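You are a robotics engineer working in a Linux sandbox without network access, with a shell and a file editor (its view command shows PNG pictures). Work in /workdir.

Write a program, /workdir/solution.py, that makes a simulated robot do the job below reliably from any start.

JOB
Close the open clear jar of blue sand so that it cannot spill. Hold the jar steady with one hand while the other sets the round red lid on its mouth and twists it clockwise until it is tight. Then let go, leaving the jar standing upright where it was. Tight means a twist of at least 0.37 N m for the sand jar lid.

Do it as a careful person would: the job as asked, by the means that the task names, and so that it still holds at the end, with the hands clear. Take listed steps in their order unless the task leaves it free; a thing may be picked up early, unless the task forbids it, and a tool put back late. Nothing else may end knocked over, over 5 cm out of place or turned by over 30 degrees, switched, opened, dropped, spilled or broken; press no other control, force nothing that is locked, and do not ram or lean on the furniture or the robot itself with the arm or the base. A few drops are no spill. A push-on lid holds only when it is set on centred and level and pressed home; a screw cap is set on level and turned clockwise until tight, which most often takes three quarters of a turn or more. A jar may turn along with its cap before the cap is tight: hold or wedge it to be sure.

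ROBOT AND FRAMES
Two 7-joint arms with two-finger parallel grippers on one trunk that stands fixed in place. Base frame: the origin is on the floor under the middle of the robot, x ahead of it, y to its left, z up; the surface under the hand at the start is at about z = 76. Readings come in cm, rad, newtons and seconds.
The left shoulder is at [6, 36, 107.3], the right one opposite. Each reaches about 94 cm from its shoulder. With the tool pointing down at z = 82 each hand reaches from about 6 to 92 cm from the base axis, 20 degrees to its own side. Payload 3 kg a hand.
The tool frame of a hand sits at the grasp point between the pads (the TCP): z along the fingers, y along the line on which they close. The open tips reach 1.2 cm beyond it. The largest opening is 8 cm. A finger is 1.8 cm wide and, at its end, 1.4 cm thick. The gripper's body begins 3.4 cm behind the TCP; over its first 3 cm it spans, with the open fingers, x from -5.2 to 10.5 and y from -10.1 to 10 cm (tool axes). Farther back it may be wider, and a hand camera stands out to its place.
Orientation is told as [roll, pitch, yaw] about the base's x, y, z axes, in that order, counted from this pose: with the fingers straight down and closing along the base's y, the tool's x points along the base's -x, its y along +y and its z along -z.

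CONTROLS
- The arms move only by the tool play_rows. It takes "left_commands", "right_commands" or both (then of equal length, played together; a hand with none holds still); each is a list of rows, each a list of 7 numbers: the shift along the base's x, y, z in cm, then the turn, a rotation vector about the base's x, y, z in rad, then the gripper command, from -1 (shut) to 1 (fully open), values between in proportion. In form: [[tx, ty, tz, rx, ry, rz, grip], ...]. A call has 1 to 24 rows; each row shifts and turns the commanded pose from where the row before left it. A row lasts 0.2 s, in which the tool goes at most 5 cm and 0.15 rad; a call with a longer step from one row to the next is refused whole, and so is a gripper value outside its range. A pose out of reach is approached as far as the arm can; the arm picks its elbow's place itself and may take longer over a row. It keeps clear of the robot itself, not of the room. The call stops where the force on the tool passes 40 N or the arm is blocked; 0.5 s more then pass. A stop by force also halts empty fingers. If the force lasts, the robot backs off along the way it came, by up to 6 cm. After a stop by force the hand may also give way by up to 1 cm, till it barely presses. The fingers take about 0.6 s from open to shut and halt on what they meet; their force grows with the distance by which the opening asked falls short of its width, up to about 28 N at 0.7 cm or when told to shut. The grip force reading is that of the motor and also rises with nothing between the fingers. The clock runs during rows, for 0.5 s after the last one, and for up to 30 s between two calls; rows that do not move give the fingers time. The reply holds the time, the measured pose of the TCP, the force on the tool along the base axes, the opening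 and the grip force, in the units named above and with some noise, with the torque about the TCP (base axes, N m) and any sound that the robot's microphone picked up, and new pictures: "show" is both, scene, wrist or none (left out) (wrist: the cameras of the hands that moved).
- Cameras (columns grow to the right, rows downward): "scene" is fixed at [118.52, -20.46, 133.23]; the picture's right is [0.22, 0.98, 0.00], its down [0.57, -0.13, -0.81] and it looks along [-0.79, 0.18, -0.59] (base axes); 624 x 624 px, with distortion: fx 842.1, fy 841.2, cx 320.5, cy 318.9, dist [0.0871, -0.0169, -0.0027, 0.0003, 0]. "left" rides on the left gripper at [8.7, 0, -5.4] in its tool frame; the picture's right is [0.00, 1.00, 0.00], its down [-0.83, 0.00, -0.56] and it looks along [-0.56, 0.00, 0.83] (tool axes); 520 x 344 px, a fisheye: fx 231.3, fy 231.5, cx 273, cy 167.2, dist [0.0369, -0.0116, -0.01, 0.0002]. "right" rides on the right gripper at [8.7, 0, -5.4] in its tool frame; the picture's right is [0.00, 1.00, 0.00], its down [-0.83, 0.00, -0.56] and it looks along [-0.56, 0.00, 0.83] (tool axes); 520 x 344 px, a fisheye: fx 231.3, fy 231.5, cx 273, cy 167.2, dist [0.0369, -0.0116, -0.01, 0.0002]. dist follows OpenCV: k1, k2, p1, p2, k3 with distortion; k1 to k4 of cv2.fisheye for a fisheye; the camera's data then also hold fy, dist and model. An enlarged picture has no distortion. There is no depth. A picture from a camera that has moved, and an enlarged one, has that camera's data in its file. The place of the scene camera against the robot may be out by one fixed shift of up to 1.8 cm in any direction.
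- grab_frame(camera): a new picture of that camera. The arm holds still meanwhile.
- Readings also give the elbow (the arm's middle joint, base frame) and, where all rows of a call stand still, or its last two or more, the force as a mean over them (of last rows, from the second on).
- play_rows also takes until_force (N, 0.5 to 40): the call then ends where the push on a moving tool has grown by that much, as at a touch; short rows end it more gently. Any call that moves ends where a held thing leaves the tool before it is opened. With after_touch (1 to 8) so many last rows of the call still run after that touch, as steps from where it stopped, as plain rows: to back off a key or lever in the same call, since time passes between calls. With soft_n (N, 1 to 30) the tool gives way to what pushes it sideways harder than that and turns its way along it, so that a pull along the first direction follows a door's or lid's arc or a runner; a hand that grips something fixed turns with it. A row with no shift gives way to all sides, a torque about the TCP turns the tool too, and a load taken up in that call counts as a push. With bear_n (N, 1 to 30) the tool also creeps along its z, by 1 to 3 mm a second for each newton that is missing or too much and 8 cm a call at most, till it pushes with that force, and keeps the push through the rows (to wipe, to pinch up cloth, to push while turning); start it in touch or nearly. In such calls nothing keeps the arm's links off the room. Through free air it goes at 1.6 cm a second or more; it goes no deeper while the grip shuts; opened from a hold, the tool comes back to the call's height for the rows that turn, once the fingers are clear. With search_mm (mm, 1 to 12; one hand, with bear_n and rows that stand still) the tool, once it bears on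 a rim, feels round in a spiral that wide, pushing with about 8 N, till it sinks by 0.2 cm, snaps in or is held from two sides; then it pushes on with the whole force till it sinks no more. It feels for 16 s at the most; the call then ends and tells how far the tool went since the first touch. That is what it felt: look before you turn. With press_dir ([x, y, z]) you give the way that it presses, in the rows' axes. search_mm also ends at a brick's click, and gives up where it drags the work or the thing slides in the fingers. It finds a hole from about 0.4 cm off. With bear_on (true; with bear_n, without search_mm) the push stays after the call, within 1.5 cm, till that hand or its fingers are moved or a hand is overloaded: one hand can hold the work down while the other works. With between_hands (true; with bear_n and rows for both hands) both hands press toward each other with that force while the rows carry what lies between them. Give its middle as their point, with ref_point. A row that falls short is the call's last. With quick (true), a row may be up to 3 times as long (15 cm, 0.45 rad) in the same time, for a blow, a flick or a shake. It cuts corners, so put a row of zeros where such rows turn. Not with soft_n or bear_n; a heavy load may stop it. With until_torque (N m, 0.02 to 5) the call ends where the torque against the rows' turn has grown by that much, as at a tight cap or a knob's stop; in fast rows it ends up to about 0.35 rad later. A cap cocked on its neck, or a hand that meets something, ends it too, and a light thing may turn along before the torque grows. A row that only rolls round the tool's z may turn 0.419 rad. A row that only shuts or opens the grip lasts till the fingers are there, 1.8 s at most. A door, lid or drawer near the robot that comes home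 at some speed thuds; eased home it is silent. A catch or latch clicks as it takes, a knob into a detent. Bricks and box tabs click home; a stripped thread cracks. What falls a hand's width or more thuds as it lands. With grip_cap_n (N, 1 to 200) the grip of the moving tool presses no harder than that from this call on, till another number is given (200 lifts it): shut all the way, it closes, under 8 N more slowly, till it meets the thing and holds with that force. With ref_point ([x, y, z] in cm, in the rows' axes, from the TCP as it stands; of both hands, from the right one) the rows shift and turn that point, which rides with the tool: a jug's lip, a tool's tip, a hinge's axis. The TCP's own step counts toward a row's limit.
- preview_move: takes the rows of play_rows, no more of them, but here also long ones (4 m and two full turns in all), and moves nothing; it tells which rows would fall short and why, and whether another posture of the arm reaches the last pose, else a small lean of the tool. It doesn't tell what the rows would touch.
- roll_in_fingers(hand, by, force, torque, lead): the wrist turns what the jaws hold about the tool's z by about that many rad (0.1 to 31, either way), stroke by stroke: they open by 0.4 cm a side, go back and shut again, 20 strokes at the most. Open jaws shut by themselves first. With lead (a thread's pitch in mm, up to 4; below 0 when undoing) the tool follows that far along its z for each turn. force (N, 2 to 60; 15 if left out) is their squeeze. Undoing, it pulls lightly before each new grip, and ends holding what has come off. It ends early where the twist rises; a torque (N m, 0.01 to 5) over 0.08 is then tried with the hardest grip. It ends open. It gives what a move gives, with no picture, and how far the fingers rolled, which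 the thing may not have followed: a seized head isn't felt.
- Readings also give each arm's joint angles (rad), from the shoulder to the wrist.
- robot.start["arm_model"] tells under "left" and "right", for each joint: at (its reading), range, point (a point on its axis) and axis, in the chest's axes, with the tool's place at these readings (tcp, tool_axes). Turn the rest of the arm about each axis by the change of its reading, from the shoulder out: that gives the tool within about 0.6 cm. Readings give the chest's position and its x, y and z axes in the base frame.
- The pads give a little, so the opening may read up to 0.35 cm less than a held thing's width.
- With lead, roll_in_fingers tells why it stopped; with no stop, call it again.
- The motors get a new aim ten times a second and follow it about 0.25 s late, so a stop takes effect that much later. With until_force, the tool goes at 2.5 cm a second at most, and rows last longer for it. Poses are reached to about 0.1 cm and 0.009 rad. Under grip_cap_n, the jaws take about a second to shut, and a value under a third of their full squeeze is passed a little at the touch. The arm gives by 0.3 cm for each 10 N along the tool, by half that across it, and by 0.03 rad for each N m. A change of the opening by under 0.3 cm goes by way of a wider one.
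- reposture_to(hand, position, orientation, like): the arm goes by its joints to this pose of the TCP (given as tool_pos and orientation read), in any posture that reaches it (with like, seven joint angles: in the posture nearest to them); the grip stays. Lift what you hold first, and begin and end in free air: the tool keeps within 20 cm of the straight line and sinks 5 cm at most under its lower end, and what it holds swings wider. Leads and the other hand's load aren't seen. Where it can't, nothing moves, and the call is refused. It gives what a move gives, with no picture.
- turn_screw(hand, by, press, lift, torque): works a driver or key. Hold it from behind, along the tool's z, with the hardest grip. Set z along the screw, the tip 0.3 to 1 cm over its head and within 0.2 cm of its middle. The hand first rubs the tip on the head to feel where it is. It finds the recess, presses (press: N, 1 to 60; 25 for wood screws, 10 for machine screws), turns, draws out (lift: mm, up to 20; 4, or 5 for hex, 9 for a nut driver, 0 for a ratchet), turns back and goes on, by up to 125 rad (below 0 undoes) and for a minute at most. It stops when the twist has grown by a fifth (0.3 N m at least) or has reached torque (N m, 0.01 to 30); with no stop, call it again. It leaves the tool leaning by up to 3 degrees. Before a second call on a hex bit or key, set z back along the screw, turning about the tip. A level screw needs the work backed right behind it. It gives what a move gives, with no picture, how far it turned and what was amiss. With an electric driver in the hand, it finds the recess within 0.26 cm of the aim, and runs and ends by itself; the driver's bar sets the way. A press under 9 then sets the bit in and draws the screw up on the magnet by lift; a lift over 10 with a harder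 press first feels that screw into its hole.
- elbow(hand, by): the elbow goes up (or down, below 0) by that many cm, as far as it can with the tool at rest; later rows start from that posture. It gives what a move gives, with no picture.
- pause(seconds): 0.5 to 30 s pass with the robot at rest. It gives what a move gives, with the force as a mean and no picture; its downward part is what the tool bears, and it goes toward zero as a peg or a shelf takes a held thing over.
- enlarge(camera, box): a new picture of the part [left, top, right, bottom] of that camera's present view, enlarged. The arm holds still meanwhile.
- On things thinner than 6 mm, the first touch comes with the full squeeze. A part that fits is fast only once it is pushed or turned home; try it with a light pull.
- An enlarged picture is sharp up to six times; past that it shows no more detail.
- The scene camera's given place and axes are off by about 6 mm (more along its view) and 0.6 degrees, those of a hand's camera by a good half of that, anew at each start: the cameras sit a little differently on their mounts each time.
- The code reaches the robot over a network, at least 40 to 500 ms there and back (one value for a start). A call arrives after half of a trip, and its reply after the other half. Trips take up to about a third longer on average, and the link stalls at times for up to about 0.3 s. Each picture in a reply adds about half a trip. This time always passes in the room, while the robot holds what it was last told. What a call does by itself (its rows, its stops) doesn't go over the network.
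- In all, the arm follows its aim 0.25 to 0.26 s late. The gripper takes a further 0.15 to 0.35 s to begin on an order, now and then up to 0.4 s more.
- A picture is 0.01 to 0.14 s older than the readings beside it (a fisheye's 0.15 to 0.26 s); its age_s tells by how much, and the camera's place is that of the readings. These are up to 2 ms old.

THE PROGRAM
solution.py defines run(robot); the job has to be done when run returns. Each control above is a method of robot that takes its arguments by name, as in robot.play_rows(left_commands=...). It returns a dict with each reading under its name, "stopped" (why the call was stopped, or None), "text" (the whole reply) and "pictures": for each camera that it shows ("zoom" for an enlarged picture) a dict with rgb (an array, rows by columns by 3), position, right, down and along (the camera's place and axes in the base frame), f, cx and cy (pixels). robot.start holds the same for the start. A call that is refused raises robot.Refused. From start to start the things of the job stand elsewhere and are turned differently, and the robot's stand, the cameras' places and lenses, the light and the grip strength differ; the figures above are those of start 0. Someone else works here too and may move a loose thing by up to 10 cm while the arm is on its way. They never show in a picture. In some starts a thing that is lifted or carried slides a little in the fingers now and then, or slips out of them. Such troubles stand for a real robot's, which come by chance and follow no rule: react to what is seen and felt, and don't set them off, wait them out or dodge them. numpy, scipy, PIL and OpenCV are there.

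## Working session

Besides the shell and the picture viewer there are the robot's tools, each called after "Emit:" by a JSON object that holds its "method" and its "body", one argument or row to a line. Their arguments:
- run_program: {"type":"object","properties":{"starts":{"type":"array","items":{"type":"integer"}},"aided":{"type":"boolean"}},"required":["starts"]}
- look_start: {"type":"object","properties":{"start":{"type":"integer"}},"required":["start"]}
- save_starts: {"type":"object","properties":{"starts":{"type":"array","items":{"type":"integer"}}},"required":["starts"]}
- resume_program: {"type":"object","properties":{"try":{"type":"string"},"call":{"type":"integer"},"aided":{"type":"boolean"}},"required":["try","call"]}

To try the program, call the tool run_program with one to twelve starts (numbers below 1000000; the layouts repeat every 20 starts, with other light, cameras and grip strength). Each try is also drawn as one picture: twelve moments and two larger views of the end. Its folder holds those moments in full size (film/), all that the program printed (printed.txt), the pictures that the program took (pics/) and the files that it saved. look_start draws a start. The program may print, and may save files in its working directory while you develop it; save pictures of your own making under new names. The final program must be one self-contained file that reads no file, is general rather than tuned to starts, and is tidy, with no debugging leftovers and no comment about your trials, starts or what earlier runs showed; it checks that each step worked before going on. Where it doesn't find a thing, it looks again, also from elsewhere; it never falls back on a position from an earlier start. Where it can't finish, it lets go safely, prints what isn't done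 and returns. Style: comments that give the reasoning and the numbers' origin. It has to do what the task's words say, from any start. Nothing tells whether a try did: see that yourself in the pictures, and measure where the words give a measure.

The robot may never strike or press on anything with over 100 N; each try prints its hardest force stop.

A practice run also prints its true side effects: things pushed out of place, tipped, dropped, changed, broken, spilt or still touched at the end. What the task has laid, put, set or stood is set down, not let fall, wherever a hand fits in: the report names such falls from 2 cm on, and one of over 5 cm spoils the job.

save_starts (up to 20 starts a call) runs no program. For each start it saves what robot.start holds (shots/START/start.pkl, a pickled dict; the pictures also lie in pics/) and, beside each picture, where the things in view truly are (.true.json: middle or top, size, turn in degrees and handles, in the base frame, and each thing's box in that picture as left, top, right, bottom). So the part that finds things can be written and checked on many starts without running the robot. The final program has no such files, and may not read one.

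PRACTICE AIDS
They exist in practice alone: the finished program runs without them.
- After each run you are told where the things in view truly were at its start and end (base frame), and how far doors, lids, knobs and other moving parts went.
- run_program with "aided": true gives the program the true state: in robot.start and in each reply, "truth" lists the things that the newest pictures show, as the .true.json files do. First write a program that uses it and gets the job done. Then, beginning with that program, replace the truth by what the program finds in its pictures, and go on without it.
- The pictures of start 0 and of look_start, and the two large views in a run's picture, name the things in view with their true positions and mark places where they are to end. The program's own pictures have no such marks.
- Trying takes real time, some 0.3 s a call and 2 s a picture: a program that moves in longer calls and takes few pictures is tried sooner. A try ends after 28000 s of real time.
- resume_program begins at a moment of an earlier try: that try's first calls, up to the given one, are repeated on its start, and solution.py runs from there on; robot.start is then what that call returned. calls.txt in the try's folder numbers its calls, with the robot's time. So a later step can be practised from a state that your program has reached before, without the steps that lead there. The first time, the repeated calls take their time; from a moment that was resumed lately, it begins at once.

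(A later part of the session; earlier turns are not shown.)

Emit:
{"method": "run_program", "body": {
  "starts": [21,23,24,25,26,27,28,31,33,34,35,37],
  "aided": true
}}

```text
start 21: the program ran to its end; ended at 208 s after 111 calls; force stops 0; side effects: none; picture: runs/016_start21/film.png
truly, at the start (base frame, cm): sand jar lid middle [50.0, 15.0, 76.7], turned -90.0 degrees; jar of blue sand middle [71.4, -15.4, 81.4], turned 50.0 degrees; green mat middle [59.8, 38.6, 76.1], its own corners [[67.3, 23.5, 76.1], [66.4, 53.5, 76.1], [65.8, 53.8, 76.3], [66.8, 23.8, 76.3]], 52% lying open; sand strip in the sealed kit middle [84.2, -27.7, 80.3], turned -90.0 degrees; olive towel middle [69.5, -60.1, 78.1], its own corners [[68.7, -60.1, 76.3], [65.6, -69.6, 76.3], [77.4, -67.1, 78.0], [64.4, -46.7, 76.3]], 33% lying open; top clear bag middle [91.1, 20.8, 83.7], its own corners [[85.7, 14.4, 83.0], [95.0, 13.5, 83.1], [96.4, 26.8, 84.2], [87.0, 27.6, 83.8]], 100% lying open; stick in the sealed kit middle [86.3, -27.7, 80.1], turned -90.0 degrees; card in the sealed kit middle [86.5, -27.7, 80.0], its own corners [[80.6, -31.6, 80.0], [92.4, -31.6, 80.0], [92.4, -23.9, 80.1], [80.6, -23.9, 80.0]], 100% lying open; top finished kit middle [86.9, -27.7, 80.1], its own corners [[80.3, -23.0, 80.0], [80.4, -32.4, 79.9], [93.9, -32.4, 80.1], [93.8, -23.0, 80.2]], 100% lying open; clear bag middle [92.7, 17.3, 82.9], its own corners [[85.4, 21.6, 82.9], [85.9, 12.2, 82.9], [99.5, 12.9, 82.9], [99.0, 22.3, 82.9]], 100% lying open; clear bag middle [92.7, 17.3, 82.9], its own corners [[85.4, 21.5, 82.9], [86.0, 12.1, 82.9], [99.5, 13.0, 82.9], [98.9, 22.4, 82.9]], 100% lying open; stiff sealed kit middle [86.9, -27.6, 79.1], turned 0.0 degrees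; clear bag middle [91.6, 10.1, 83.0], its own corners [[96.5, 17.0, 83.0], [87.2, 17.3, 83.0], [86.7, 3.7, 83.0], [96.1, 3.4, 83.0]], 100% lying open; stiff sealed kit middle [86.5, -27.7, 79.7], turned -180.0 degrees; stiff sealed kit middle [86.6, -27.6, 77.9], turned 0.0 degrees; charging lead middle [86.7, -37.7, 76.5]
truly, at the end (base frame, cm): sand jar lid middle [71.4, -15.6, 86.4], turned 38.0 degrees; jar of blue sand middle [71.4, -15.6, 81.4], turned 49.0 degrees; green mat middle [59.8, 38.6, 76.1], its own corners [[67.3, 23.5, 76.1], [66.4, 53.5, 76.1], [65.8, 53.8, 76.3], [66.8, 23.8, 76.3]], 52% lying open; sand strip in the sealed kit middle [84.2, -27.7, 80.3], turned -90.0 degrees; stick in the sealed kit middle [86.3, -27.7, 80.1], turned -90.0 degrees; card in the sealed kit middle [86.5, -27.7, 80.0], its own corners [[80.6, -31.6, 80.0], [92.4, -31.6, 80.0], [92.4, -23.9, 80.1], [80.6, -23.9, 80.0]], 100% lying open; top finished kit middle [86.9, -27.7, 80.1], its own corners [[80.3, -23.0, 80.0], [80.4, -32.4, 79.9], [93.9, -32.4, 80.1], [93.8, -23.0, 80.2]], 100% lying open; stiff sealed kit middle [86.9, -27.6, 79.1], turned 0.0 degrees; stiff sealed kit middle [86.6, -27.6, 77.9], turned 0.0 degrees; stiff sealed kit middle [86.5, -27.7, 79.7], turned -180.0 degrees; stiff sealed kit middle [86.7, -27.6, 76.7], turned 0.0 degrees; cream tub middle [87.5, -25.4, 79.6], turned -90.0 degrees; stiff sealed kit middle [87.1, -27.5, 78.5], turned -180.0 degrees; stiff sealed kit middle [87.1, -27.6, 77.3], turned -180.0 degrees; top clear bag middle [91.1, 20.8, 83.7], its own corners [[85.7, 14.4, 83.0], [95.0, 13.5, 83.1], [96.4, 26.8, 84.2], [87.0, 27.6, 83.8]], 100% lying open; charging lead middle [86.7, -37.7, 76.5]
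done: the lid is tight at 0.69 N m

start 23: the program ran to its end; ended at 280 s after 144 calls; force stops 0; side effects: none; picture: runs/016_start23/film.png
truly, at the start (base frame, cm): sand jar lid middle [65.0, 5.0, 76.7], turned -90.0 degrees; jar of blue sand middle [68.5, -13.0, 81.4], turned -180.0 degrees; green mat middle [74.8, 28.6, 76.1], its own corners [[82.3, 13.5, 76.1], [81.4, 43.5, 76.1], [80.8, 43.8, 76.3], [81.8, 13.8, 76.3]], 52% lying open
truly, at the end (base frame, cm): sand jar lid middle [68.7, -13.2, 86.4], turned 32.0 degrees; jar of blue sand middle [68.7, -13.2, 81.4], turned -180.0 degrees; green mat middle [74.8, 28.6, 76.1], its own corners [[82.3, 13.5, 76.1], [81.4, 43.5, 76.1], [80.8, 43.8, 76.3], [81.8, 13.8, 76.3]], 52% lying open; small usb plug middle [59.6, 57.7, 76.3], turned -30.0 degrees
setback: the left hand fell short of its goal
done: the lid is tight at 0.61 N m

start 24: the program ran to its end; ended at 271 s after 158 calls; force stops 0; side effects: none; picture: runs/016_start24/film.png
truly, at the start (base frame, cm): sand jar lid middle [70.0, 5.0, 76.7], turned -90.0 degrees; jar of blue sand middle [74.1, -23.0, 81.4], turned 10.0 degrees; green mat middle [79.8, 28.6, 76.1], its own corners [[87.3, 13.5, 76.1], [86.4, 43.5, 76.1], [85.8, 43.8, 76.3], [86.8, 13.8, 76.3]], 52% lying open
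truly, at the end (base frame, cm): sand jar lid middle [73.8, -23.3, 86.5], turned 50.0 degrees; jar of blue sand middle [73.8, -23.3, 81.4], turned 18.0 degrees; green mat middle [79.8, 28.6, 76.1], its own corners [[87.3, 13.5, 76.1], [86.4, 43.5, 76.1], [85.8, 43.8, 76.3], [86.8, 13.8, 76.3]], 52% lying open; top stock drawer middle [69.0, -32.0, 61.4], slid to 0.0 (shut 0.0, open 47.5); small usb plug middle [64.6, 57.7, 76.3], turned -30.0 degrees
truly, parts that move: top stock drawer slides from 0 (shut) to 475 (open) mm: 0 at the start, 0 to 0 on the way, 0 at the end; second stock drawer slides from 0 (shut) to 475 (open) mm: 0 at the start, 0 to 0 on the way, 0 at the end; third stock drawer slides from 0 (shut) to 475 (open) mm: 0 at the start, 0 to 0 on the way, 0 at the end
setback: the left hand was stopped (stopped in row 9 (left hand): the held thing left the tool; the commanded pose is now the measured one)
setback: a finger landed on the lid
done: the lid is tight at 0.56 N m

start 25: the program ran to its end; ended at 229 s after 135 calls; force stops 0; side effects: none; picture: runs/016_start25/film.png
truly, at the start (base frame, cm): sand jar lid middle [70.0, 5.0, 76.7], turned -90.0 degrees; jar of blue sand middle [61.0, -10.0, 81.4], turned -90.0 degrees; green mat middle [79.8, 28.6, 76.1], its own corners [[87.3, 13.5, 76.1], [86.4, 43.5, 76.1], [85.8, 43.8, 76.3], [86.8, 13.8, 76.3]], 52% lying open
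truly, at the end (base frame, cm): sand jar lid middle [61.3, -10.0, 86.4], turned 105.0 degrees; jar of blue sand middle [61.3, -10.0, 81.4], turned -94.0 degrees; green mat middle [79.8, 28.6, 76.1], its own corners [[87.3, 13.5, 76.1], [86.4, 43.5, 76.1], [85.8, 43.8, 76.3], [86.8, 13.8, 76.3]], 52% lying open; top stock drawer middle [69.0, -32.0, 61.4], slid to 0.0 (shut 0.0, open 47.5); small usb plug middle [64.6, 57.7, 76.3], turned -30.0 degrees
truly, parts that move: top stock drawer slides from 0 (shut) to 475 (open) mm: 0 at the start, 0 to 0 on the way, 0 at the end; second stock drawer slides from 0 (shut) to 475 (open) mm: 0 at the start, 0 to 0 on the way, 0 at the end
setback: the left hand was stopped (stopped in row 12 (left hand): the held thing left the tool; the commanded pose is now the measured one)
done: the lid is tight at 0.61 N m

start 26: the program ran to its end; ended at 174 s after 110 calls; force stops 0; side effects: none; picture: runs/016_start26/film.png
truly, at the start (base frame, cm): sand jar lid middle [65.0, 5.0, 76.7], turned -90.0 degrees; jar of blue sand middle [75.7, -7.1, 81.4], turned 33.0 degrees; green mat middle [74.8, 28.6, 76.1], its own corners [[82.3, 13.5, 76.1], [81.4, 43.5, 76.1], [80.8, 43.8, 76.3], [81.8, 13.8, 76.3]], 52% lying open
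truly, at the end (base frame, cm): sand jar lid middle [75.5, -7.2, 86.4], turned 36.0 degrees; jar of blue sand middle [75.5, -7.2, 81.4], turned 32.0 degrees; green mat middle [74.8, 28.6, 76.1], its own corners [[82.3, 13.5, 76.1], [81.4, 43.5, 76.1], [80.8, 43.8, 76.3], [81.8, 13.8, 76.3]], 52% lying open; small usb plug middle [59.6, 57.7, 76.3], turned -30.0 degrees
done: the lid is tight at 0.56 N m

start 27: the program ran to its end; ended at 184 s after 110 calls; force stops 0; side effects: none; picture: runs/016_start27/film.png
truly, at the start (base frame, cm): sand jar lid middle [65.0, 0.0, 76.7], turned -90.0 degrees; jar of blue sand middle [72.8, -22.2, 81.4], turned -42.0 degrees; green mat middle [74.8, 23.6, 76.1], its own corners [[82.3, 8.5, 76.1], [81.4, 38.5, 76.1], [80.8, 38.8, 76.3], [81.8, 8.8, 76.3]], 52% lying open
truly, at the end (base frame, cm): sand jar lid middle [72.6, -21.9, 86.4], turned 24.0 degrees; jar of blue sand middle [72.6, -21.9, 81.4], turned -42.0 degrees; green mat middle [74.8, 23.6, 76.1], its own corners [[82.3, 8.5, 76.1], [81.4, 38.5, 76.1], [80.8, 38.8, 76.3], [81.8, 8.8, 76.3]], 52% lying open; small usb plug middle [59.6, 52.7, 76.3], turned -30.0 degrees; usb lead middle [70.3, 58.3, 76.2]
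done: the lid is tight at 0.60 N m

start 28: the program ran to its end; ended at 232 s after 130 calls; force stops 0; side effects: none; picture: runs/016_start28/film.png
truly, at the start (base frame, cm): sand jar lid middle [70.0, 5.0, 76.7], turned -90.0 degrees; jar of blue sand middle [82.3, 2.8, 81.4], turned -13.0 degrees; green mat middle [79.8, 28.6, 76.1], its own corners [[87.3, 13.5, 76.1], [86.4, 43.5, 76.1], [85.8, 43.8, 76.3], [86.8, 13.8, 76.3]], 52% lying open; small usb plug middle [64.6, 57.7, 76.3], turned -30.0 degrees; usb lead middle [75.3, 63.3, 76.2]
truly, at the end (base frame, cm): sand jar lid middle [82.1, 2.7, 86.5], turned 61.0 degrees; jar of blue sand middle [82.1, 2.7, 81.4], turned -17.0 degrees; green mat middle [79.8, 28.6, 76.1], its own corners [[87.3, 13.5, 76.1], [86.4, 43.5, 76.1], [85.8, 43.8, 76.3], [86.8, 13.8, 76.3]], 52% lying open; top stock drawer middle [69.0, -32.0, 61.4], slid to 0.0 (shut 0.0, open 47.5); small usb plug middle [64.6, 57.7, 76.3], turned -30.0 degrees
truly, parts that move: top stock drawer slides from 0 (shut) to 475 (open) mm: 0 at the start, 0 to 0 on the way, 0 at the end
setback: the left hand was stopped (stopped in row 9 (left hand): the held thing left the tool; the commanded pose is now the measured one)
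done: the lid is tight at 0.59 N m

start 31: the program ran to its end; ended at 186 s after 111 calls; force stops 0; side effects: none; picture: runs/016_start31/film.png
truly, at the start (base frame, cm): sand jar lid middle [70.0, 5.0, 76.7], turned -90.0 degrees; jar of blue sand middle [80.6, -15.6, 81.4], turned 59.0 degrees; green mat middle [79.8, 28.6, 76.1], its own corners [[87.3, 13.5, 76.1], [86.4, 43.5, 76.1], [85.8, 43.8, 76.3], [86.8, 13.8, 76.3]], 52% lying open
truly, at the end (base frame, cm): sand jar lid middle [80.5, -15.7, 86.5], turned 38.0 degrees; jar of blue sand middle [80.5, -15.7, 81.4], turned 60.0 degrees; green mat middle [79.8, 28.6, 76.1], its own corners [[87.3, 13.5, 76.1], [86.4, 43.5, 76.1], [85.8, 43.8, 76.3], [86.8, 13.8, 76.3]], 52% lying open; top stock drawer middle [69.0, -32.0, 61.4], slid to 0.0 (shut 0.0, open 47.5); small usb plug middle [64.6, 57.7, 76.3], turned -30.0 degrees
truly, parts that move: top stock drawer slides from 0 (shut) to 475 (open) mm: 0 at the start, 0 to 0 on the way, 0 at the end; second stock drawer slides from 0 (shut) to 475 (open) mm: 0 at the start, 0 to 0 on the way, 0 at the end
done: the lid is tight at 0.58 N m

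start 33: the program ran to its end; ended at 185 s after 112 calls; force stops 0; side effects: none; picture: runs/016_start33/film.png
truly, at the start (base frame, cm): sand jar lid middle [70.0, 5.0, 76.7], turned -90.0 degrees; jar of blue sand middle [70.8, -22.8, 81.4], turned 140.0 degrees; green mat middle [79.8, 28.6, 76.1], its own corners [[87.3, 13.5, 76.1], [86.4, 43.5, 76.1], [85.8, 43.8, 76.3], [86.8, 13.8, 76.3]], 52% lying open
truly, at the end (base frame, cm): sand jar lid middle [70.6, -22.8, 86.4], turned 26.0 degrees; jar of blue sand middle [70.6, -22.8, 81.4], turned 141.0 degrees; green mat middle [79.8, 28.6, 76.1], its own corners [[87.3, 13.5, 76.1], [86.4, 43.5, 76.1], [85.8, 43.8, 76.3], [86.8, 13.8, 76.3]], 52% lying open; top stock drawer middle [69.0, -32.0, 61.4], slid to 0.0 (shut 0.0, open 47.5); small usb plug middle [64.6, 57.7, 76.3], turned -30.0 degrees
truly, parts that move: top stock drawer slides from 0 (shut) to 475 (open) mm: 0 at the start, 0 to 0 on the way, 0 at the end; second stock drawer slides from 0 (shut) to 475 (open) mm: 0 at the start, 0 to 0 on the way, 0 at the end
done: the lid is tight at 0.65 N m

start 34: the program ran to its end; ended at 186 s after 112 calls; force stops 0; side effects: none; picture: runs/016_start34/film.png
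truly, at the start (base frame, cm): sand jar lid middle [65.0, 0.0, 76.7], turned -90.0 degrees; jar of blue sand middle [76.4, -8.7, 81.4], turned -173.0 degrees; green mat middle [74.8, 23.6, 76.1], its own corners [[82.3, 8.5, 76.1], [81.4, 38.5, 76.1], [80.8, 38.8, 76.3], [81.8, 8.8, 76.3]], 52% lying open; small usb plug middle [59.6, 52.7, 76.3], turned -30.0 degrees
truly, at the end (base frame, cm): sand jar lid middle [76.4, -8.7, 86.5], turned 22.0 degrees; jar of blue sand middle [76.4, -8.7, 81.4], turned -177.0 degrees; green mat middle [74.8, 23.6, 76.1], its own corners [[82.3, 8.5, 76.1], [81.4, 38.5, 76.1], [80.8, 38.8, 76.3], [81.8, 8.8, 76.3]], 52% lying open; small usb plug middle [59.6, 52.7, 76.3], turned -30.0 degrees; usb lead middle [70.3, 58.3, 76.2]
truly, parts that move: top stock drawer slides from 0 (shut) to 475 (open) mm: 0 at the start, 0 to 0 on the way, 0 at the end
done: the lid is tight at 0.57 N m

start 35: the program ran to its end; ended at 170 s after 98 calls; force stops 0; side effects: none; picture: runs/016_start35/film.png
truly, at the start (base frame, cm): sand jar lid middle [65.0, 10.0, 76.7], turned -90.0 degrees; jar of blue sand middle [56.7, -5.0, 81.4], turned -90.0 degrees; green mat middle [74.8, 33.6, 76.1], its own corners [[82.3, 18.5, 76.1], [81.4, 48.5, 76.1], [80.8, 48.8, 76.3], [81.8, 18.8, 76.3]], 52% lying open
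truly, at the end (base frame, cm): sand jar lid middle [56.7, -5.0, 86.5], turned 47.0 degrees; jar of blue sand middle [56.7, -5.0, 81.4], turned -90.0 degrees; green mat middle [74.8, 33.6, 76.1], its own corners [[82.3, 18.5, 76.1], [81.4, 48.5, 76.1], [80.8, 48.8, 76.3], [81.8, 18.8, 76.3]], 52% lying open; small usb plug middle [59.6, 62.7, 76.3], turned -30.0 degrees
truly, parts that move: top stock drawer slides from 0 (shut) to 475 (open) mm: 0 at the start, 0 to 0 on the way, 0 at the end
done: the lid is tight at 0.56 N m

start 37: the program ran to its end; ended at 171 s after 107 calls; force stops 0; side effects: none; picture: runs/016_start37/film.png
truly, at the start (base frame, cm): sand jar lid middle [75.0, 10.0, 76.7], turned -90.0 degrees; jar of blue sand middle [83.6, -2.5, 81.4], turned 120.0 degrees; green mat middle [84.8, 33.6, 76.1], its own corners [[92.3, 18.5, 76.1], [91.4, 48.5, 76.1], [90.8, 48.8, 76.3], [91.8, 18.8, 76.3]], 52% lying open
truly, at the end (base frame, cm): sand jar lid middle [83.8, -2.6, 86.5], turned 49.0 degrees; jar of blue sand middle [83.8, -2.6, 81.4], turned 120.0 degrees; green mat middle [84.8, 33.6, 76.1], its own corners [[92.3, 18.5, 76.1], [91.4, 48.5, 76.1], [90.8, 48.8, 76.3], [91.8, 18.8, 76.3]], 52% lying open; top stock drawer middle [74.0, -27.0, 61.4], slid to 0.0 (shut 0.0, open 47.5)
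truly, parts that move: top stock drawer slides from 0 (shut) to 475 (open) mm: 0 at the start, 0 to 0 on the way, 0 at the end; second stock drawer slides from 0 (shut) to 475 (open) mm: 0 at the start, 0 to 0 on the way, 0 at the end
done: the lid is tight at 0.56 N m
```

```bash
cd /workdir; python3 dev/summ.py 016
```

```text
016_start21 grip 45 maxF 4 search 0 hover 1 appr 1 nofit 0 | depth 0.66 0.66 0.66 | done: the lid is tight at 0.69 N m
016_start23 grip 33 maxF 8 search 0 hover 2 appr 2 nofit 0 | depth 0.66 0.69 0.69 | setback: the left hand fell short of its goal done: the lid is tight at 0.61 N m
016_start24 grip 24 maxF 6 search 0 hover 3 appr 2 nofit 0 | depth 0.69 0.72 0.71 3.49 3.21 0.74 0.74 0.74 | setback: the left hand was stopped (stopped in row 9 (left hand): the held thing left the  setback: a finger landed on the lid done: the lid is tight at 0.56 N m
016_start25 grip 33 maxF 5 search 0 hover 2 appr 2 nofit 0 | depth 0.68 0.71 0.71 3.27 0.69 0.69 0.69 | setback: the left hand was stopped (stopped in row 12 (left hand): the held thing left the done: the lid is tight at 0.61 N m
016_start26 grip 33 maxF 6 search 1 hover 1 appr 1 nofit 0 | depth 0.69 0.72 0.72 | done: the lid is tight at 0.56 N m
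016_start27 grip 45 maxF 7 search 1 hover 1 appr 1 nofit 0 | depth 0.66 0.69 0.7 | done: the lid is tight at 0.60 N m
016_start28 grip 38 maxF 3 search 0 hover 2 appr 1 nofit 0 | depth 0.67 3.2 0.69 0.69 0.68 | setback: the left hand was stopped (stopped in row 9 (left hand): the held thing left the  done: the lid is tight at 0.59 N m
016_start31 grip 30 maxF 7 search 1 hover 1 appr 1 nofit 0 | depth 0.58 0.63 0.63 | done: the lid is tight at 0.58 N m
016_start33 grip 45 maxF 6 search 1 hover 1 appr 1 nofit 0 | depth 0.63 0.66 0.65 | done: the lid is tight at 0.65 N m
016_start34 grip 24 maxF 3 search 0 hover 1 appr 1 nofit 0 | depth 0.64 0.68 0.68 | done: the lid is tight at 0.57 N m
016_start35 grip 29 maxF 3 search 0 hover 1 appr 1 nofit 0 | depth 0.67 0.7 0.7 | done: the lid is tight at 0.56 N m
016_start37 grip 22 maxF 3 search 0 hover 1 appr 1 nofit 0 | depth 0.66 0.7 0.71 | done: the lid is tight at 0.56 N m
```

```bash
cd /workdir && cat > dev/ev.sh <<'EOF'
#!/bin/bash
# usage: ev.sh dir before after  : log lines round each setback
sed -E 's/ q=\[[^]]*\]//; s/ g=[0-9.]+//; s/ oM=[-0-9.]+//; s/array//g; s/ M=\[[^]]*\]//; s/ +/ /g; s/stopped in row [0-9]+ \((left|right) hand\)/STOP/g; s/the force on the tool changed by as much.*/touch/; s/; the commanded.*//' $1/log.txt | grep -v '^SAND' | grep -B$2 -A$3 '^setback' | cut -c1-170
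EOF
chmod +x dev/ev.sh; for s in 23 24 25 28; do echo "#### $s"; dev/ev.sh runs/016_start$s 3 0; grep -A30 '^setback' runs/016_start$s/log.txt | grep -m1 '^LID' | sed 's/array//g' | cut -c1-170; done; grep -B4 -m1 '^setback' runs/016_start23/log.txt | grep -o 'q=.*'
```

```text
#### 23
 . t=100.6 l p=[66.4 -8.22 87.43] F=[-0.07 0.6 0.02] w=8.02 
 . t=102.1 l p=[65.72 -8.95 87.03] F=[0. 2.3 0.9] w=8.02 
 . t=103.8 l p=[65.71 -9.02 86.87] F=[0. 0.3 0.8] w=8.02 
setback: the left hand fell short of its goal
LID t=121 (([66.37, -8.44, 86.76]), ([-0.03, -0.24,  0.06])) L[66.4, -8.2, 86.7]y-59t0 J[66.4, -8.2, 81.4]y-175t0
#### 24
 . t=65.5 l p=[51.9 23.94 92.06] F=[ 0.13 -0.13 -0.13] w=7.4 
FIT t=66 [51.89 23.95 91.33] err [ 0.09 -0.05 0.03] inhand [0.07 0.01 0.71] tilt [0.28 0.13] w 7.4 L[51.8, 24.0, 91.3]y-87t0 J[66.1, -8.2, 81.4]y31t0
 . t=67.9 l p=[59.89 5.54 91.88] F=[ 0.6 -2. -0.8] w=0.0 STOP: the held thing left the tool
setback: the left hand was stopped (STOP: the held thing left the tool
--
FIT t=96 [55.57 16.12 76.63] err [ 0.07 0.02 -0.07] inhand [-0.09 -0.28 3.49] tilt [-0.19 0.43] w 8.0 L[55.5, 16.1, 76.7]y-65t0 J[66.1, -8.1, 81.4]y31t0
 . t=96.9 l p=[55.51 16.43 80.37] F=[-0.3 -0.1 -0.5] w=8.0 
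 . t=99.3 l p=[55.5 16.44 78.33] F=[-1.4 -0.6 -0.1] w=8.0 STOP: touch
setback: a finger landed on the lid
LID t=84 (([55.38, 15.92, 76.71]), ([-0.12, -0.18,  0.01])) L[55.5, 16.1, 76.7]y-65t0 J[66.1, -8.1, 81.4]y31t0
#### 25
 . t=52.7 l p=[52.03 24.23 92.13] F=[-0.03 -0.36 -0.12] w=7.29 
FIT t=53 [52.06 24.18 91.4 ] err [ 0.06 -0.02 -0. ] inhand [-0.03 -0.01 0.71] tilt [-0.56 -0.02] w 7.29 L[52.0, 24.2, 91.4]y-81t0 J[60.9, -10.0, 81.4]y-90t0
 . t=55.7 l p=[59.8 -5.92 92.06] F=[ 0.2 -2.3 -0.5] w=0.01 STOP: the held thing left the tool
setback: the left hand was stopped (STOP: the held thing left the tool
LID t=72 (([55.39,  4.56, 76.71]), ([-0.11, -0.24,  0.01])) L[55.5, 4.8, 76.7]y-54t0 J[60.9, -10.0, 81.4]y-90t0
#### 28
 . t=26.1 l p=[70.17 5.01 79.38] F=[0.2 0.1 0.7] w=7.38 
 . t=28.2 l p=[70.2 5.06 91.87] F=[ 0.1 -0.2 -0.3] w=7.41 
 . t=31.7 l p=[52. 24.06 91.93] F=[0. 0.2 0.3] w=0.01 STOP: the held thing left the tool
setback: the left hand was stopped (STOP: the held thing left the tool
LID t=39 (([53.56, 22.58, 76.71]), ([-0.14, -0.02,  0.01])) L[53.7, 22.6, 76.7]y-70t0 J[82.3, 2.8, 81.4]y-13t0
q=[ 0.59  0.85  0.07  1.29 -0.07  1.    1.21]  
q=[0.49 0.94 0.17 1.14 0.07 1.17 1.09]  
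q=[0.55 0.83 0.07 1.37 0.22 0.9  1.69]  
```

```bash
cd /workdir && wc -l dev/v4.py dev/log2.py && sed -n 1,420p dev/v4.py
```

```text
  657 dev/v4.py
   59 dev/log2.py
  716 total
import cv2
import numpy as np
from scipy.ndimage import map_coordinates
from scipy.optimize import least_squares
from scipy.spatial.transform import Rotation

UP = np.array([0.0, 0.0, 1.0])
DOWN = np.diag([-1.0, 1.0, -1.0])
STILL = np.zeros(6)
TABLE = 76.0
SHOULDERS = {"left": np.array([6.0, 36.0]), "right": np.array([6.0, -36.0])}
CAMERA_MOUNT = np.array([8.7, 0.0, -5.4])
TIP = 1.2
PAD_OUTLINE = np.array([
    (5.53, -0.05), (5.53, 1.63), (4.35, 1.63), (4.20, 1.39), (4.17, 1.12), (3.95, 0.95),
    (3.73, 0.40), (3.71, -0.05), (3.81, -0.21), (3.70, -0.43), (3.70, -1.02), (4.47, -1.02)])

LID_R, LID_H, LID_SIDE = 3.73, 1.42, 1.21
JAR_R, JAR_H, NECK_R, WALL = 3.8, 10.8, 3.45, 0.15
SAND_R, SAND_H = 3.2, 1.8
LID_ON_TABLE = TABLE + LID_H / 2
LID_ON_RIM = TABLE + JAR_H + LID_H / 2
LID_SEATED = LID_ON_RIM - 0.75
LID_DEPTH = 0.7
CLEAR_Z, HIGH_Z = TABLE + 16, TABLE + 20
GUARD = 8
HOLD_Z = TABLE + 5.6
HOLD_SHORT = 0.55
TOP_REACH = 76.0
LEAN = 0.22
SEAT_YAW, STROKE = -0.45, (0.25, -0.65)
TIGHT, ENOUGH = 0.56, 0.45
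LEAD = 0.07


class Setback(Exception):
    pass


def unit(vector):
    return vector / np.linalg.norm(vector)


def bearing(vector):
    return np.arctan2(vector[1], vector[0])


def distance(a, b):
    return np.linalg.norm(a[:2] - b[:2])


# ---------------------------------------------------------------- seeing

class View:
    def __init__(self, picture):
        rgb = picture["rgb"].astype(np.float32)
        pixels = rgb[::4, ::4].reshape(-1, 3)
        white = np.median(pixels[pixels.sum(1) >= np.percentile(pixels.sum(1), 60)], axis=0)
        self.rgb = cv2.GaussianBlur(rgb * (200.0 / np.maximum(white, 1)).astype(np.float32), (0, 0), 0.7)
        self.shade = np.log(self.rgb.mean(2) + 10)
        self.origin = np.array(picture["position"], float)
        self.axes = np.array([picture["right"], picture["down"], picture["along"]], float)
        self.matrix = np.array([[picture["f"], 0, picture["cx"]],
                                [0, picture.get("fy", picture["f"]), picture["cy"]], [0, 0, 1]], float)
        self.dist = np.array(picture.get("dist", np.zeros(4)), float)
        self.fisheye = picture.get("model") == "fisheye"

    def pixels(self, points):
        local = (points.reshape(-1, 3) - self.origin) @ self.axes.T
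        local[:, 2] = np.maximum(local[:, 2], 1e-3)
        project = cv2.fisheye.projectPoints if self.fisheye else cv2.projectPoints
        uv = project(local[:, None], np.zeros(3), np.zeros(3), self.matrix, self.dist)[0]
        return uv.reshape(*points.shape[:-1], 2)

    def rays(self, pixels):
        undo = cv2.fisheye.undistortPoints if self.fisheye else cv2.undistortPoints
        flat = undo(np.ascontiguousarray(pixels, float).reshape(-1, 1, 2), self.matrix, self.dist)[:, 0]
        return np.c_[flat, np.ones(len(flat))] @ self.axes

    def contrast(self, points, outward, cap):
        middle = self.pixels(points)
        step = self.pixels(points + 0.01 * outward) - middle
        step *= 1.2 / np.maximum(np.linalg.norm(step, axis=-1, keepdims=True), 1e-9)
        outer, inner = (sample(self.shade, p) for p in (middle + step, middle - step))
        return np.clip(outer - inner, -cap, cap).mean(-1) / cap

    def red_outlines(self):
        r, g, b = np.moveaxis(self.rgb, 2, 0)
        for level in (0.25, 0.4, 0.15):
            yield outlines((r - np.maximum(g, b)) / (r + 20) > level)

    def blue_outlines(self):
        r, g, b = np.moveaxis(cv2.GaussianBlur(self.rgb, (0, 0), 1.0), 2, 0)
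        for level in (0.12, 0.07, 0.2):
            yield outlines((b - np.maximum(r, g)) / (b + 20) > level)


def sample(image, pixels):
    return map_coordinates(image, np.moveaxis(pixels, -1, 0)[::-1], order=1, mode="nearest")


def outlines(mask):
    mask = cv2.morphologyEx(mask.astype(np.uint8), cv2.MORPH_CLOSE, np.ones((3, 3), np.uint8))
    mask = cv2.morphologyEx(mask, cv2.MORPH_OPEN, np.ones((3, 3), np.uint8))
    found = cv2.findContours(mask, cv2.RETR_EXTERNAL, cv2.CHAIN_APPROX_NONE)[0]
    return [c[:, 0].astype(float) for c in found if cv2.contourArea(c) >= 60]


def sharpen(image, outline):
    dx, dy = (np.roll(outline, -4, 0) - np.roll(outline, 4, 0)).T
    outward = np.c_[-dy, dx] / np.maximum(np.hypot(dx, dy), 1e-9)[:, None]
    steps = np.arange(-6, 3.1, 0.25)
    profile = sample(image, outline[:, None] + steps[:, None] * outward[:, None])
    fall = profile[:, :-4] - profile[:, 4:]
    weight = np.maximum(fall - 0.6 * fall.max(1, keepdims=True), 0) + 1e-9
    return outline + (weight @ steps[2:-2] / weight.sum(1))[:, None] * outward


def climb(score, start, span, steps):
    best = np.array(start, float)
    for step in steps:
        line = np.arange(-span, span + step / 2, step)
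        grid = best + np.stack(np.meshgrid(*[line] * len(best)), -1).reshape(-1, len(best))
        values = score(grid)
        best, span = grid[np.argmax(values)], 1.5 * step
    return best, values.max()


def fit_mount(view, axes):
    points, outward = [], []
    for a, b in zip(PAD_OUTLINE, np.roll(PAD_OUTLINE, -1, 0)):
        length = np.linalg.norm(b - a)
        ny, nz = (b[1] - a[1]) / length, (a[0] - b[0]) / length
        for y, z in np.linspace(a, b, 2 + int(np.ceil(length / 0.3)))[1:-1]:
            points += [(0, y, z), (0, -y, z)]
            outward += [(0, ny, nz), (0, -ny, nz)]
    points, outward = np.array(points), np.array(outward) @ axes.T
    return climb(lambda mounts: view.contrast(view.origin + (points - mounts[:, None]) @ axes.T, outward, 0.5),
                 CAMERA_MOUNT, 1.0, (0.1, 0.025))


def cylinder_miss(origin, rays, centre, axis, radius, height):
    slope = rays @ axis
    slope = np.where(np.abs(slope) < 1e-6, 1e-6, slope)
    a, b = (origin - centre + rays * ((end - (origin - centre) @ axis) / slope)[:, None] - end * axis
            for end in (height / 2, -height / 2))
    along = np.clip(np.sum(a * (a - b), 1) / np.maximum(np.sum((a - b) ** 2, 1), 1e-9), 0, 1)
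    nearest = a + along[:, None] * (b - a)
    spoke = np.maximum(np.linalg.norm(nearest, axis=1), 1e-9)
    return (spoke - radius) * np.abs(slope) / np.hypot(slope, np.sum(nearest * rays, 1) / spoke)


def coverage(spokes):
    return len(set(bearing(spokes.T) // (np.pi / 12))) / 24


def match_cylinder(view, outline, z, radius, height, tolerance):
    rays = view.rays(outline[::1 + len(outline) // 200])
    if rays[:, 2].max() > -0.05:
        return 0, None
    hits = view.origin + rays * ((z - view.origin[2]) / rays[:, 2:])
    guess = hits.mean(0)
    if min(distance(guess, shoulder) for shoulder in SHOULDERS.values()) > 100:
        return 0, None
    slack = tolerance + 1.5 * np.linalg.norm(guess - view.origin) / view.matrix[0, 0]
    fit = least_squares(lambda xy: cylinder_miss(view.origin, rays, np.r_[xy, z], UP, radius, height),
                        guess[:2], loss="cauchy", f_scale=slack / 2)
    on = np.abs(fit.fun) < slack
    return on.mean() * coverage(hits[on, :2] - fit.x), np.r_[fit.x, z]


def find_cylinder(view, outline_sets, levels, *shape):
    best = 0.5, None
    for found in outline_sets:
        matches = [match_cylinder(view, outline, z, *shape) for outline in found for z in levels]
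        best = max([best, *matches], key=lambda match: match[0])
        if best[0] > 0.8:
            break
    return best[1]


def find_lid(view):
    return find_cylinder(view, view.red_outlines(), (LID_ON_TABLE, LID_ON_RIM, LID_SEATED), LID_R, LID_SIDE, 0.25)


def find_sand(view):
    found = find_cylinder(view, view.blue_outlines(), (TABLE + 0.2 + SAND_H / 2,), SAND_R, SAND_H, 0.35)
    return None if found is None else found[:2]


def fit_lid(view, centre, axis):
    u = unit(np.cross(axis, view.axes[0]))
    sideways = np.array([u, np.cross(axis, u)])

    def pose(p):
        return centre + p[:3], unit(axis + p[3:] @ sideways)

    def miss(p, rays):
        return cylinder_miss(view.origin, rays, *pose(p), LID_R, LID_SIDE)

    best = 0.6, None
    for found in view.red_outlines():
        edges = [sharpen(view.rgb @ (1, -0.5, -0.5), outline)[::2] for outline in found if len(outline) > 150]
        if not edges:
            continue
        pixels = np.concatenate(edges)
        rays = view.rays(pixels)
        near = (miss(np.zeros(5), rays) < 2) & (rays @ (centre - view.origin) > 0)
        pixels, rays = pixels[near], rays[near]
        for tilt in (0, 0.3, -0.3) if near.any() else ():
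            p = np.array([0, 0, 0, tilt, 0.0])
            for scale in (0.4, 0.15, 0.05):
                p = least_squares(lambda p: np.r_[miss(p, rays), 0.3 * p[3:]], p, loss="arctan", f_scale=scale,
                                  max_nfev=30).x
            cover = coverage(pixels[np.abs(miss(p, rays)) < 0.07] - view.pixels(pose(p)[0]))
            if cover > best[0] and np.linalg.norm(p[:3]) < 2.5:
                best = cover, pose(p)
            if best[0] > 0.85:
                return best[1]
    return best[1]


def fit_jar(view, guess, span):
    def score(centres):
        sight = centres - view.origin[:2]
        reach = np.linalg.norm(sight, axis=1, keepdims=True)
        ahead = np.c_[sight / reach, np.zeros(len(centres))]
        across = np.cross(UP, ahead)
        foot = np.c_[centres, np.full(len(centres), TABLE)]
        points, outward = [], []
        for radius in (JAR_R, JAR_R - WALL):
            sine = np.minimum(radius / reach, 0.99)
            for sign in (1, -1):
                normal = -sine * ahead + sign * np.sqrt(1 - sine ** 2) * across
                for height in np.linspace(2.5, 8.5, 16):
                    points.append(foot + radius * normal + height * UP)
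                    outward.append(normal)
        for angle in np.linspace(-1.7, 1.7, 32):
            normal = np.cos(angle) * ahead + np.sin(angle) * across
            points.append(foot + NECK_R * normal + JAR_H * UP)
            outward.append(normal)
        return view.contrast(np.stack(points, 1), np.stack(outward, 1), 0.2)

    return climb(score, guess, span, (0.08, 0.02))


def fit_mouth(view, guess):
    angles = bearing(guess - view.origin) + np.r_[np.linspace(-1.9, 1.9, 40), np.pi + np.linspace(-0.65, 0.65, 24)]
    ring = np.c_[np.cos(angles), np.sin(angles), np.zeros(64)]
    points = np.r_[NECK_R * ring[:40], (NECK_R - WALL) * ring[40:]]
    outward = np.r_[ring[:40], -ring[40:]]
    return climb(lambda centres: view.contrast(centres[:, None] + points, outward, 0.1), guess, 0.7, (0.1, 0.025))


# ---------------------------------------------------------------- moving

def pointing_down(yaw, lean=0.0):
    return Rotation.from_euler("yz", (lean, yaw)).as_matrix() @ DOWN


def pointing_level(heading):
    ahead = unit(np.array([np.cos(heading), np.sin(heading), -0.02]))
    across = unit(np.cross(ahead, UP))
    return np.column_stack([np.cross(across, ahead), across, ahead])


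def hand_gap(yaw, offset):
    x, y = (pointing_down(yaw).T @ np.r_[offset, 0])[:2]
    return min(np.hypot(max(x0 - x, x - x1, 0), max(abs(y) - half, 0))
               for x0, x1, half in ((-3.2, 3.2, 10.3), (-5.4, 11.2, 1.7))) - JAR_R


class Hand:
    def __init__(self, job, name):
        self.job, self.name = job, name
        self.side = 1 if name == "left" else -1
        self.shoulder = SHOULDERS[name]
        self.grip = 1.0
        self.mount, self.mount_score = CAMERA_MOUNT, 0.6
        self.bias = np.zeros(3)
        self.resync()

    def read(self, key):
        return np.array(self.job.reply[f"{self.name}_{key}"])

    @property
    def axes(self):
        return Rotation.from_euler("xyz", self.read("orientation")).as_matrix() @ DOWN

    @property
    def place(self):
        return self.read("tool_pos") + self.bias

    @property
    def holding(self):
        return self.grip < 0 and 7.0 < self.read("gripper_width") < 7.8

    def resync(self):
        self.aim, self.aim_axes = self.read("tool_pos"), self.axes

    def play(self, rows, **options):
        for first in range(0, len(rows), 24):
            part = [[*map(float, row), self.grip] for row in rows[first:first + 24]]
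            self.job.reply = self.job.robot.play_rows(**{f"{self.name}_commands": part}, **options)
            if self.job.reply["stopped"]:
                self.resync()
                return False
            for row in part:
                self.aim = self.aim + row[:3]
                self.aim_axes = Rotation.from_rotvec(row[3:6]).as_matrix() @ self.aim_axes
        return True

    def rows_to(self, place, axes=None, step=3.0, turn=0.14):
        shift = place - self.bias - self.aim
        spin = np.zeros(3) if axes is None else Rotation.from_matrix(axes @ self.aim_axes.T).as_rotvec()
        count = int(max(1, np.ceil(np.linalg.norm(shift) / step), np.ceil(np.linalg.norm(spin) / turn)))
        return [np.r_[shift, spin] / count] * count

    def go(self, place, axes=None, step=3.0, turn=0.14, **options):
        if not self.play(self.rows_to(place, axes, step, turn), **options):
            raise Setback(f"the {self.name} hand was stopped ({self.job.reply['stopped']})")
        if np.linalg.norm(self.place - place) > 1.0:
            self.resync()
            raise Setback(f"the {self.name} hand fell short of its goal")

    def feel(self, place, step=0.2, force=4):
        """Move gently toward a place; True if the hand touched something on the way."""
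        return not self.play(self.rows_to(place, step=step), until_force=force)

    def set_grip(self, grip):
        self.grip = grip
        self.play([STILL])

    def view_of(self, picture):
        view = View(picture)
        self.bias = view.origin - self.axes @ CAMERA_MOUNT - self.read("tool_pos")
        if self.read("gripper_width") > 7.9 and self.mount_score < 0.95:
            mount, score = fit_mount(view, self.axes)
            if score > self.mount_score:
                self.mount, self.mount_score = mount, score
        view.origin = self.place + self.axes @ self.mount
        return view

    def look(self):
        self.play([STILL], show="wrist")
        return self.view_of(self.job.reply["pictures"][self.name])

    def rise(self, z):
        if self.place[2] < z - 0.5:
            self.go(np.r_[self.place[:2], z], step=2)

    def wait_aside(self, z=HIGH_Z):
        self.rise(z)
        self.go(np.array([52, 24 * self.side, z]), pointing_down(0))


# ---------------------------------------------------------------- the job

class Job:
    def __init__(self, robot):
        self.robot, self.reply = robot, robot.start
        self.capper, self.holder = Hand(self, "left"), Hand(self, "right")
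        self.lid = self.jar = self.mouth = self.home = None
        self.lid_on_jar = False
        self.in_hand = None
        self.turned = 0.0
        self.tightness = None

    def views(self):
        hands = (self.capper, self.holder)
        yield from (hand.look() for hand in hands)
        yield View(self.robot.grab_frame(camera="scene")["pictures"]["scene"])
        for x, y, yaw in ((70, 15, 0.0), (55, 18, 1.0), (40, 20, 0.0)):
            for hand in hands:
                hand.go(np.array([x, y * hand.side, TABLE + 28]), pointing_down(-yaw * hand.side))
                view = hand.look()
                hand.wait_aside()
                yield view

    def survey(self):
        need_lid = not self.capper.holding
        lid = jar = None
        for view in self.views():
            jar = find_sand(view) if jar is None else jar
            lid = find_lid(view) if lid is None and need_lid else lid
            if jar is None:
                continue
            self.jar = jar
            if not need_lid:
                return
            if lid is not None and (lid[2] == LID_ON_TABLE or distance(lid, jar) < JAR_R + 1):
                self.lid, self.lid_on_jar = lid, lid[2] > LID_ON_TABLE
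                return
            lid = None
        raise Setback(f"the {'jar' if jar is None else 'lid'} is nowhere to be seen")

    def axes_for_lid(self):
        hand = self.capper
        if self.lid_on_jar:
            return pointing_down(bearing(self.holder.axes[:, 2]) + SEAT_YAW)
        yaws = bearing(self.lid[:2] - hand.shoulder) + np.linspace(-3.3, 1.8, 60)
        gaps = np.array([hand_gap(yaw, self.jar - self.lid[:2]) for yaw in yaws])
        best = np.argmax(np.minimum(gaps, 3) - 0.1 * np.abs(yaws))
        return pointing_down(yaws[best])

    def hover_over_lid(self):
        hand = self.capper
        axes = self.axes_for_lid()
        hand.go(np.r_[self.lid[:2], HIGH_Z], axes)
        for z in (self.lid[2] + 7.5, self.lid[2] + 3.2):
            view = hand.look()
            lid, jar = find_lid(view), None if self.lid_on_jar else find_sand(view)
            if lid is None or abs(lid[2] - self.lid[2]) > 2:
                raise Setback("the lid is no longer under the hand")
            moved = distance(lid, self.lid) > 2.5 or jar is not None and distance(jar, self.jar) > 2.5
            self.lid = lid
            if moved:
                self.jar = self.jar if jar is None else jar
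                hand.rise(HIGH_Z)
                return None
```

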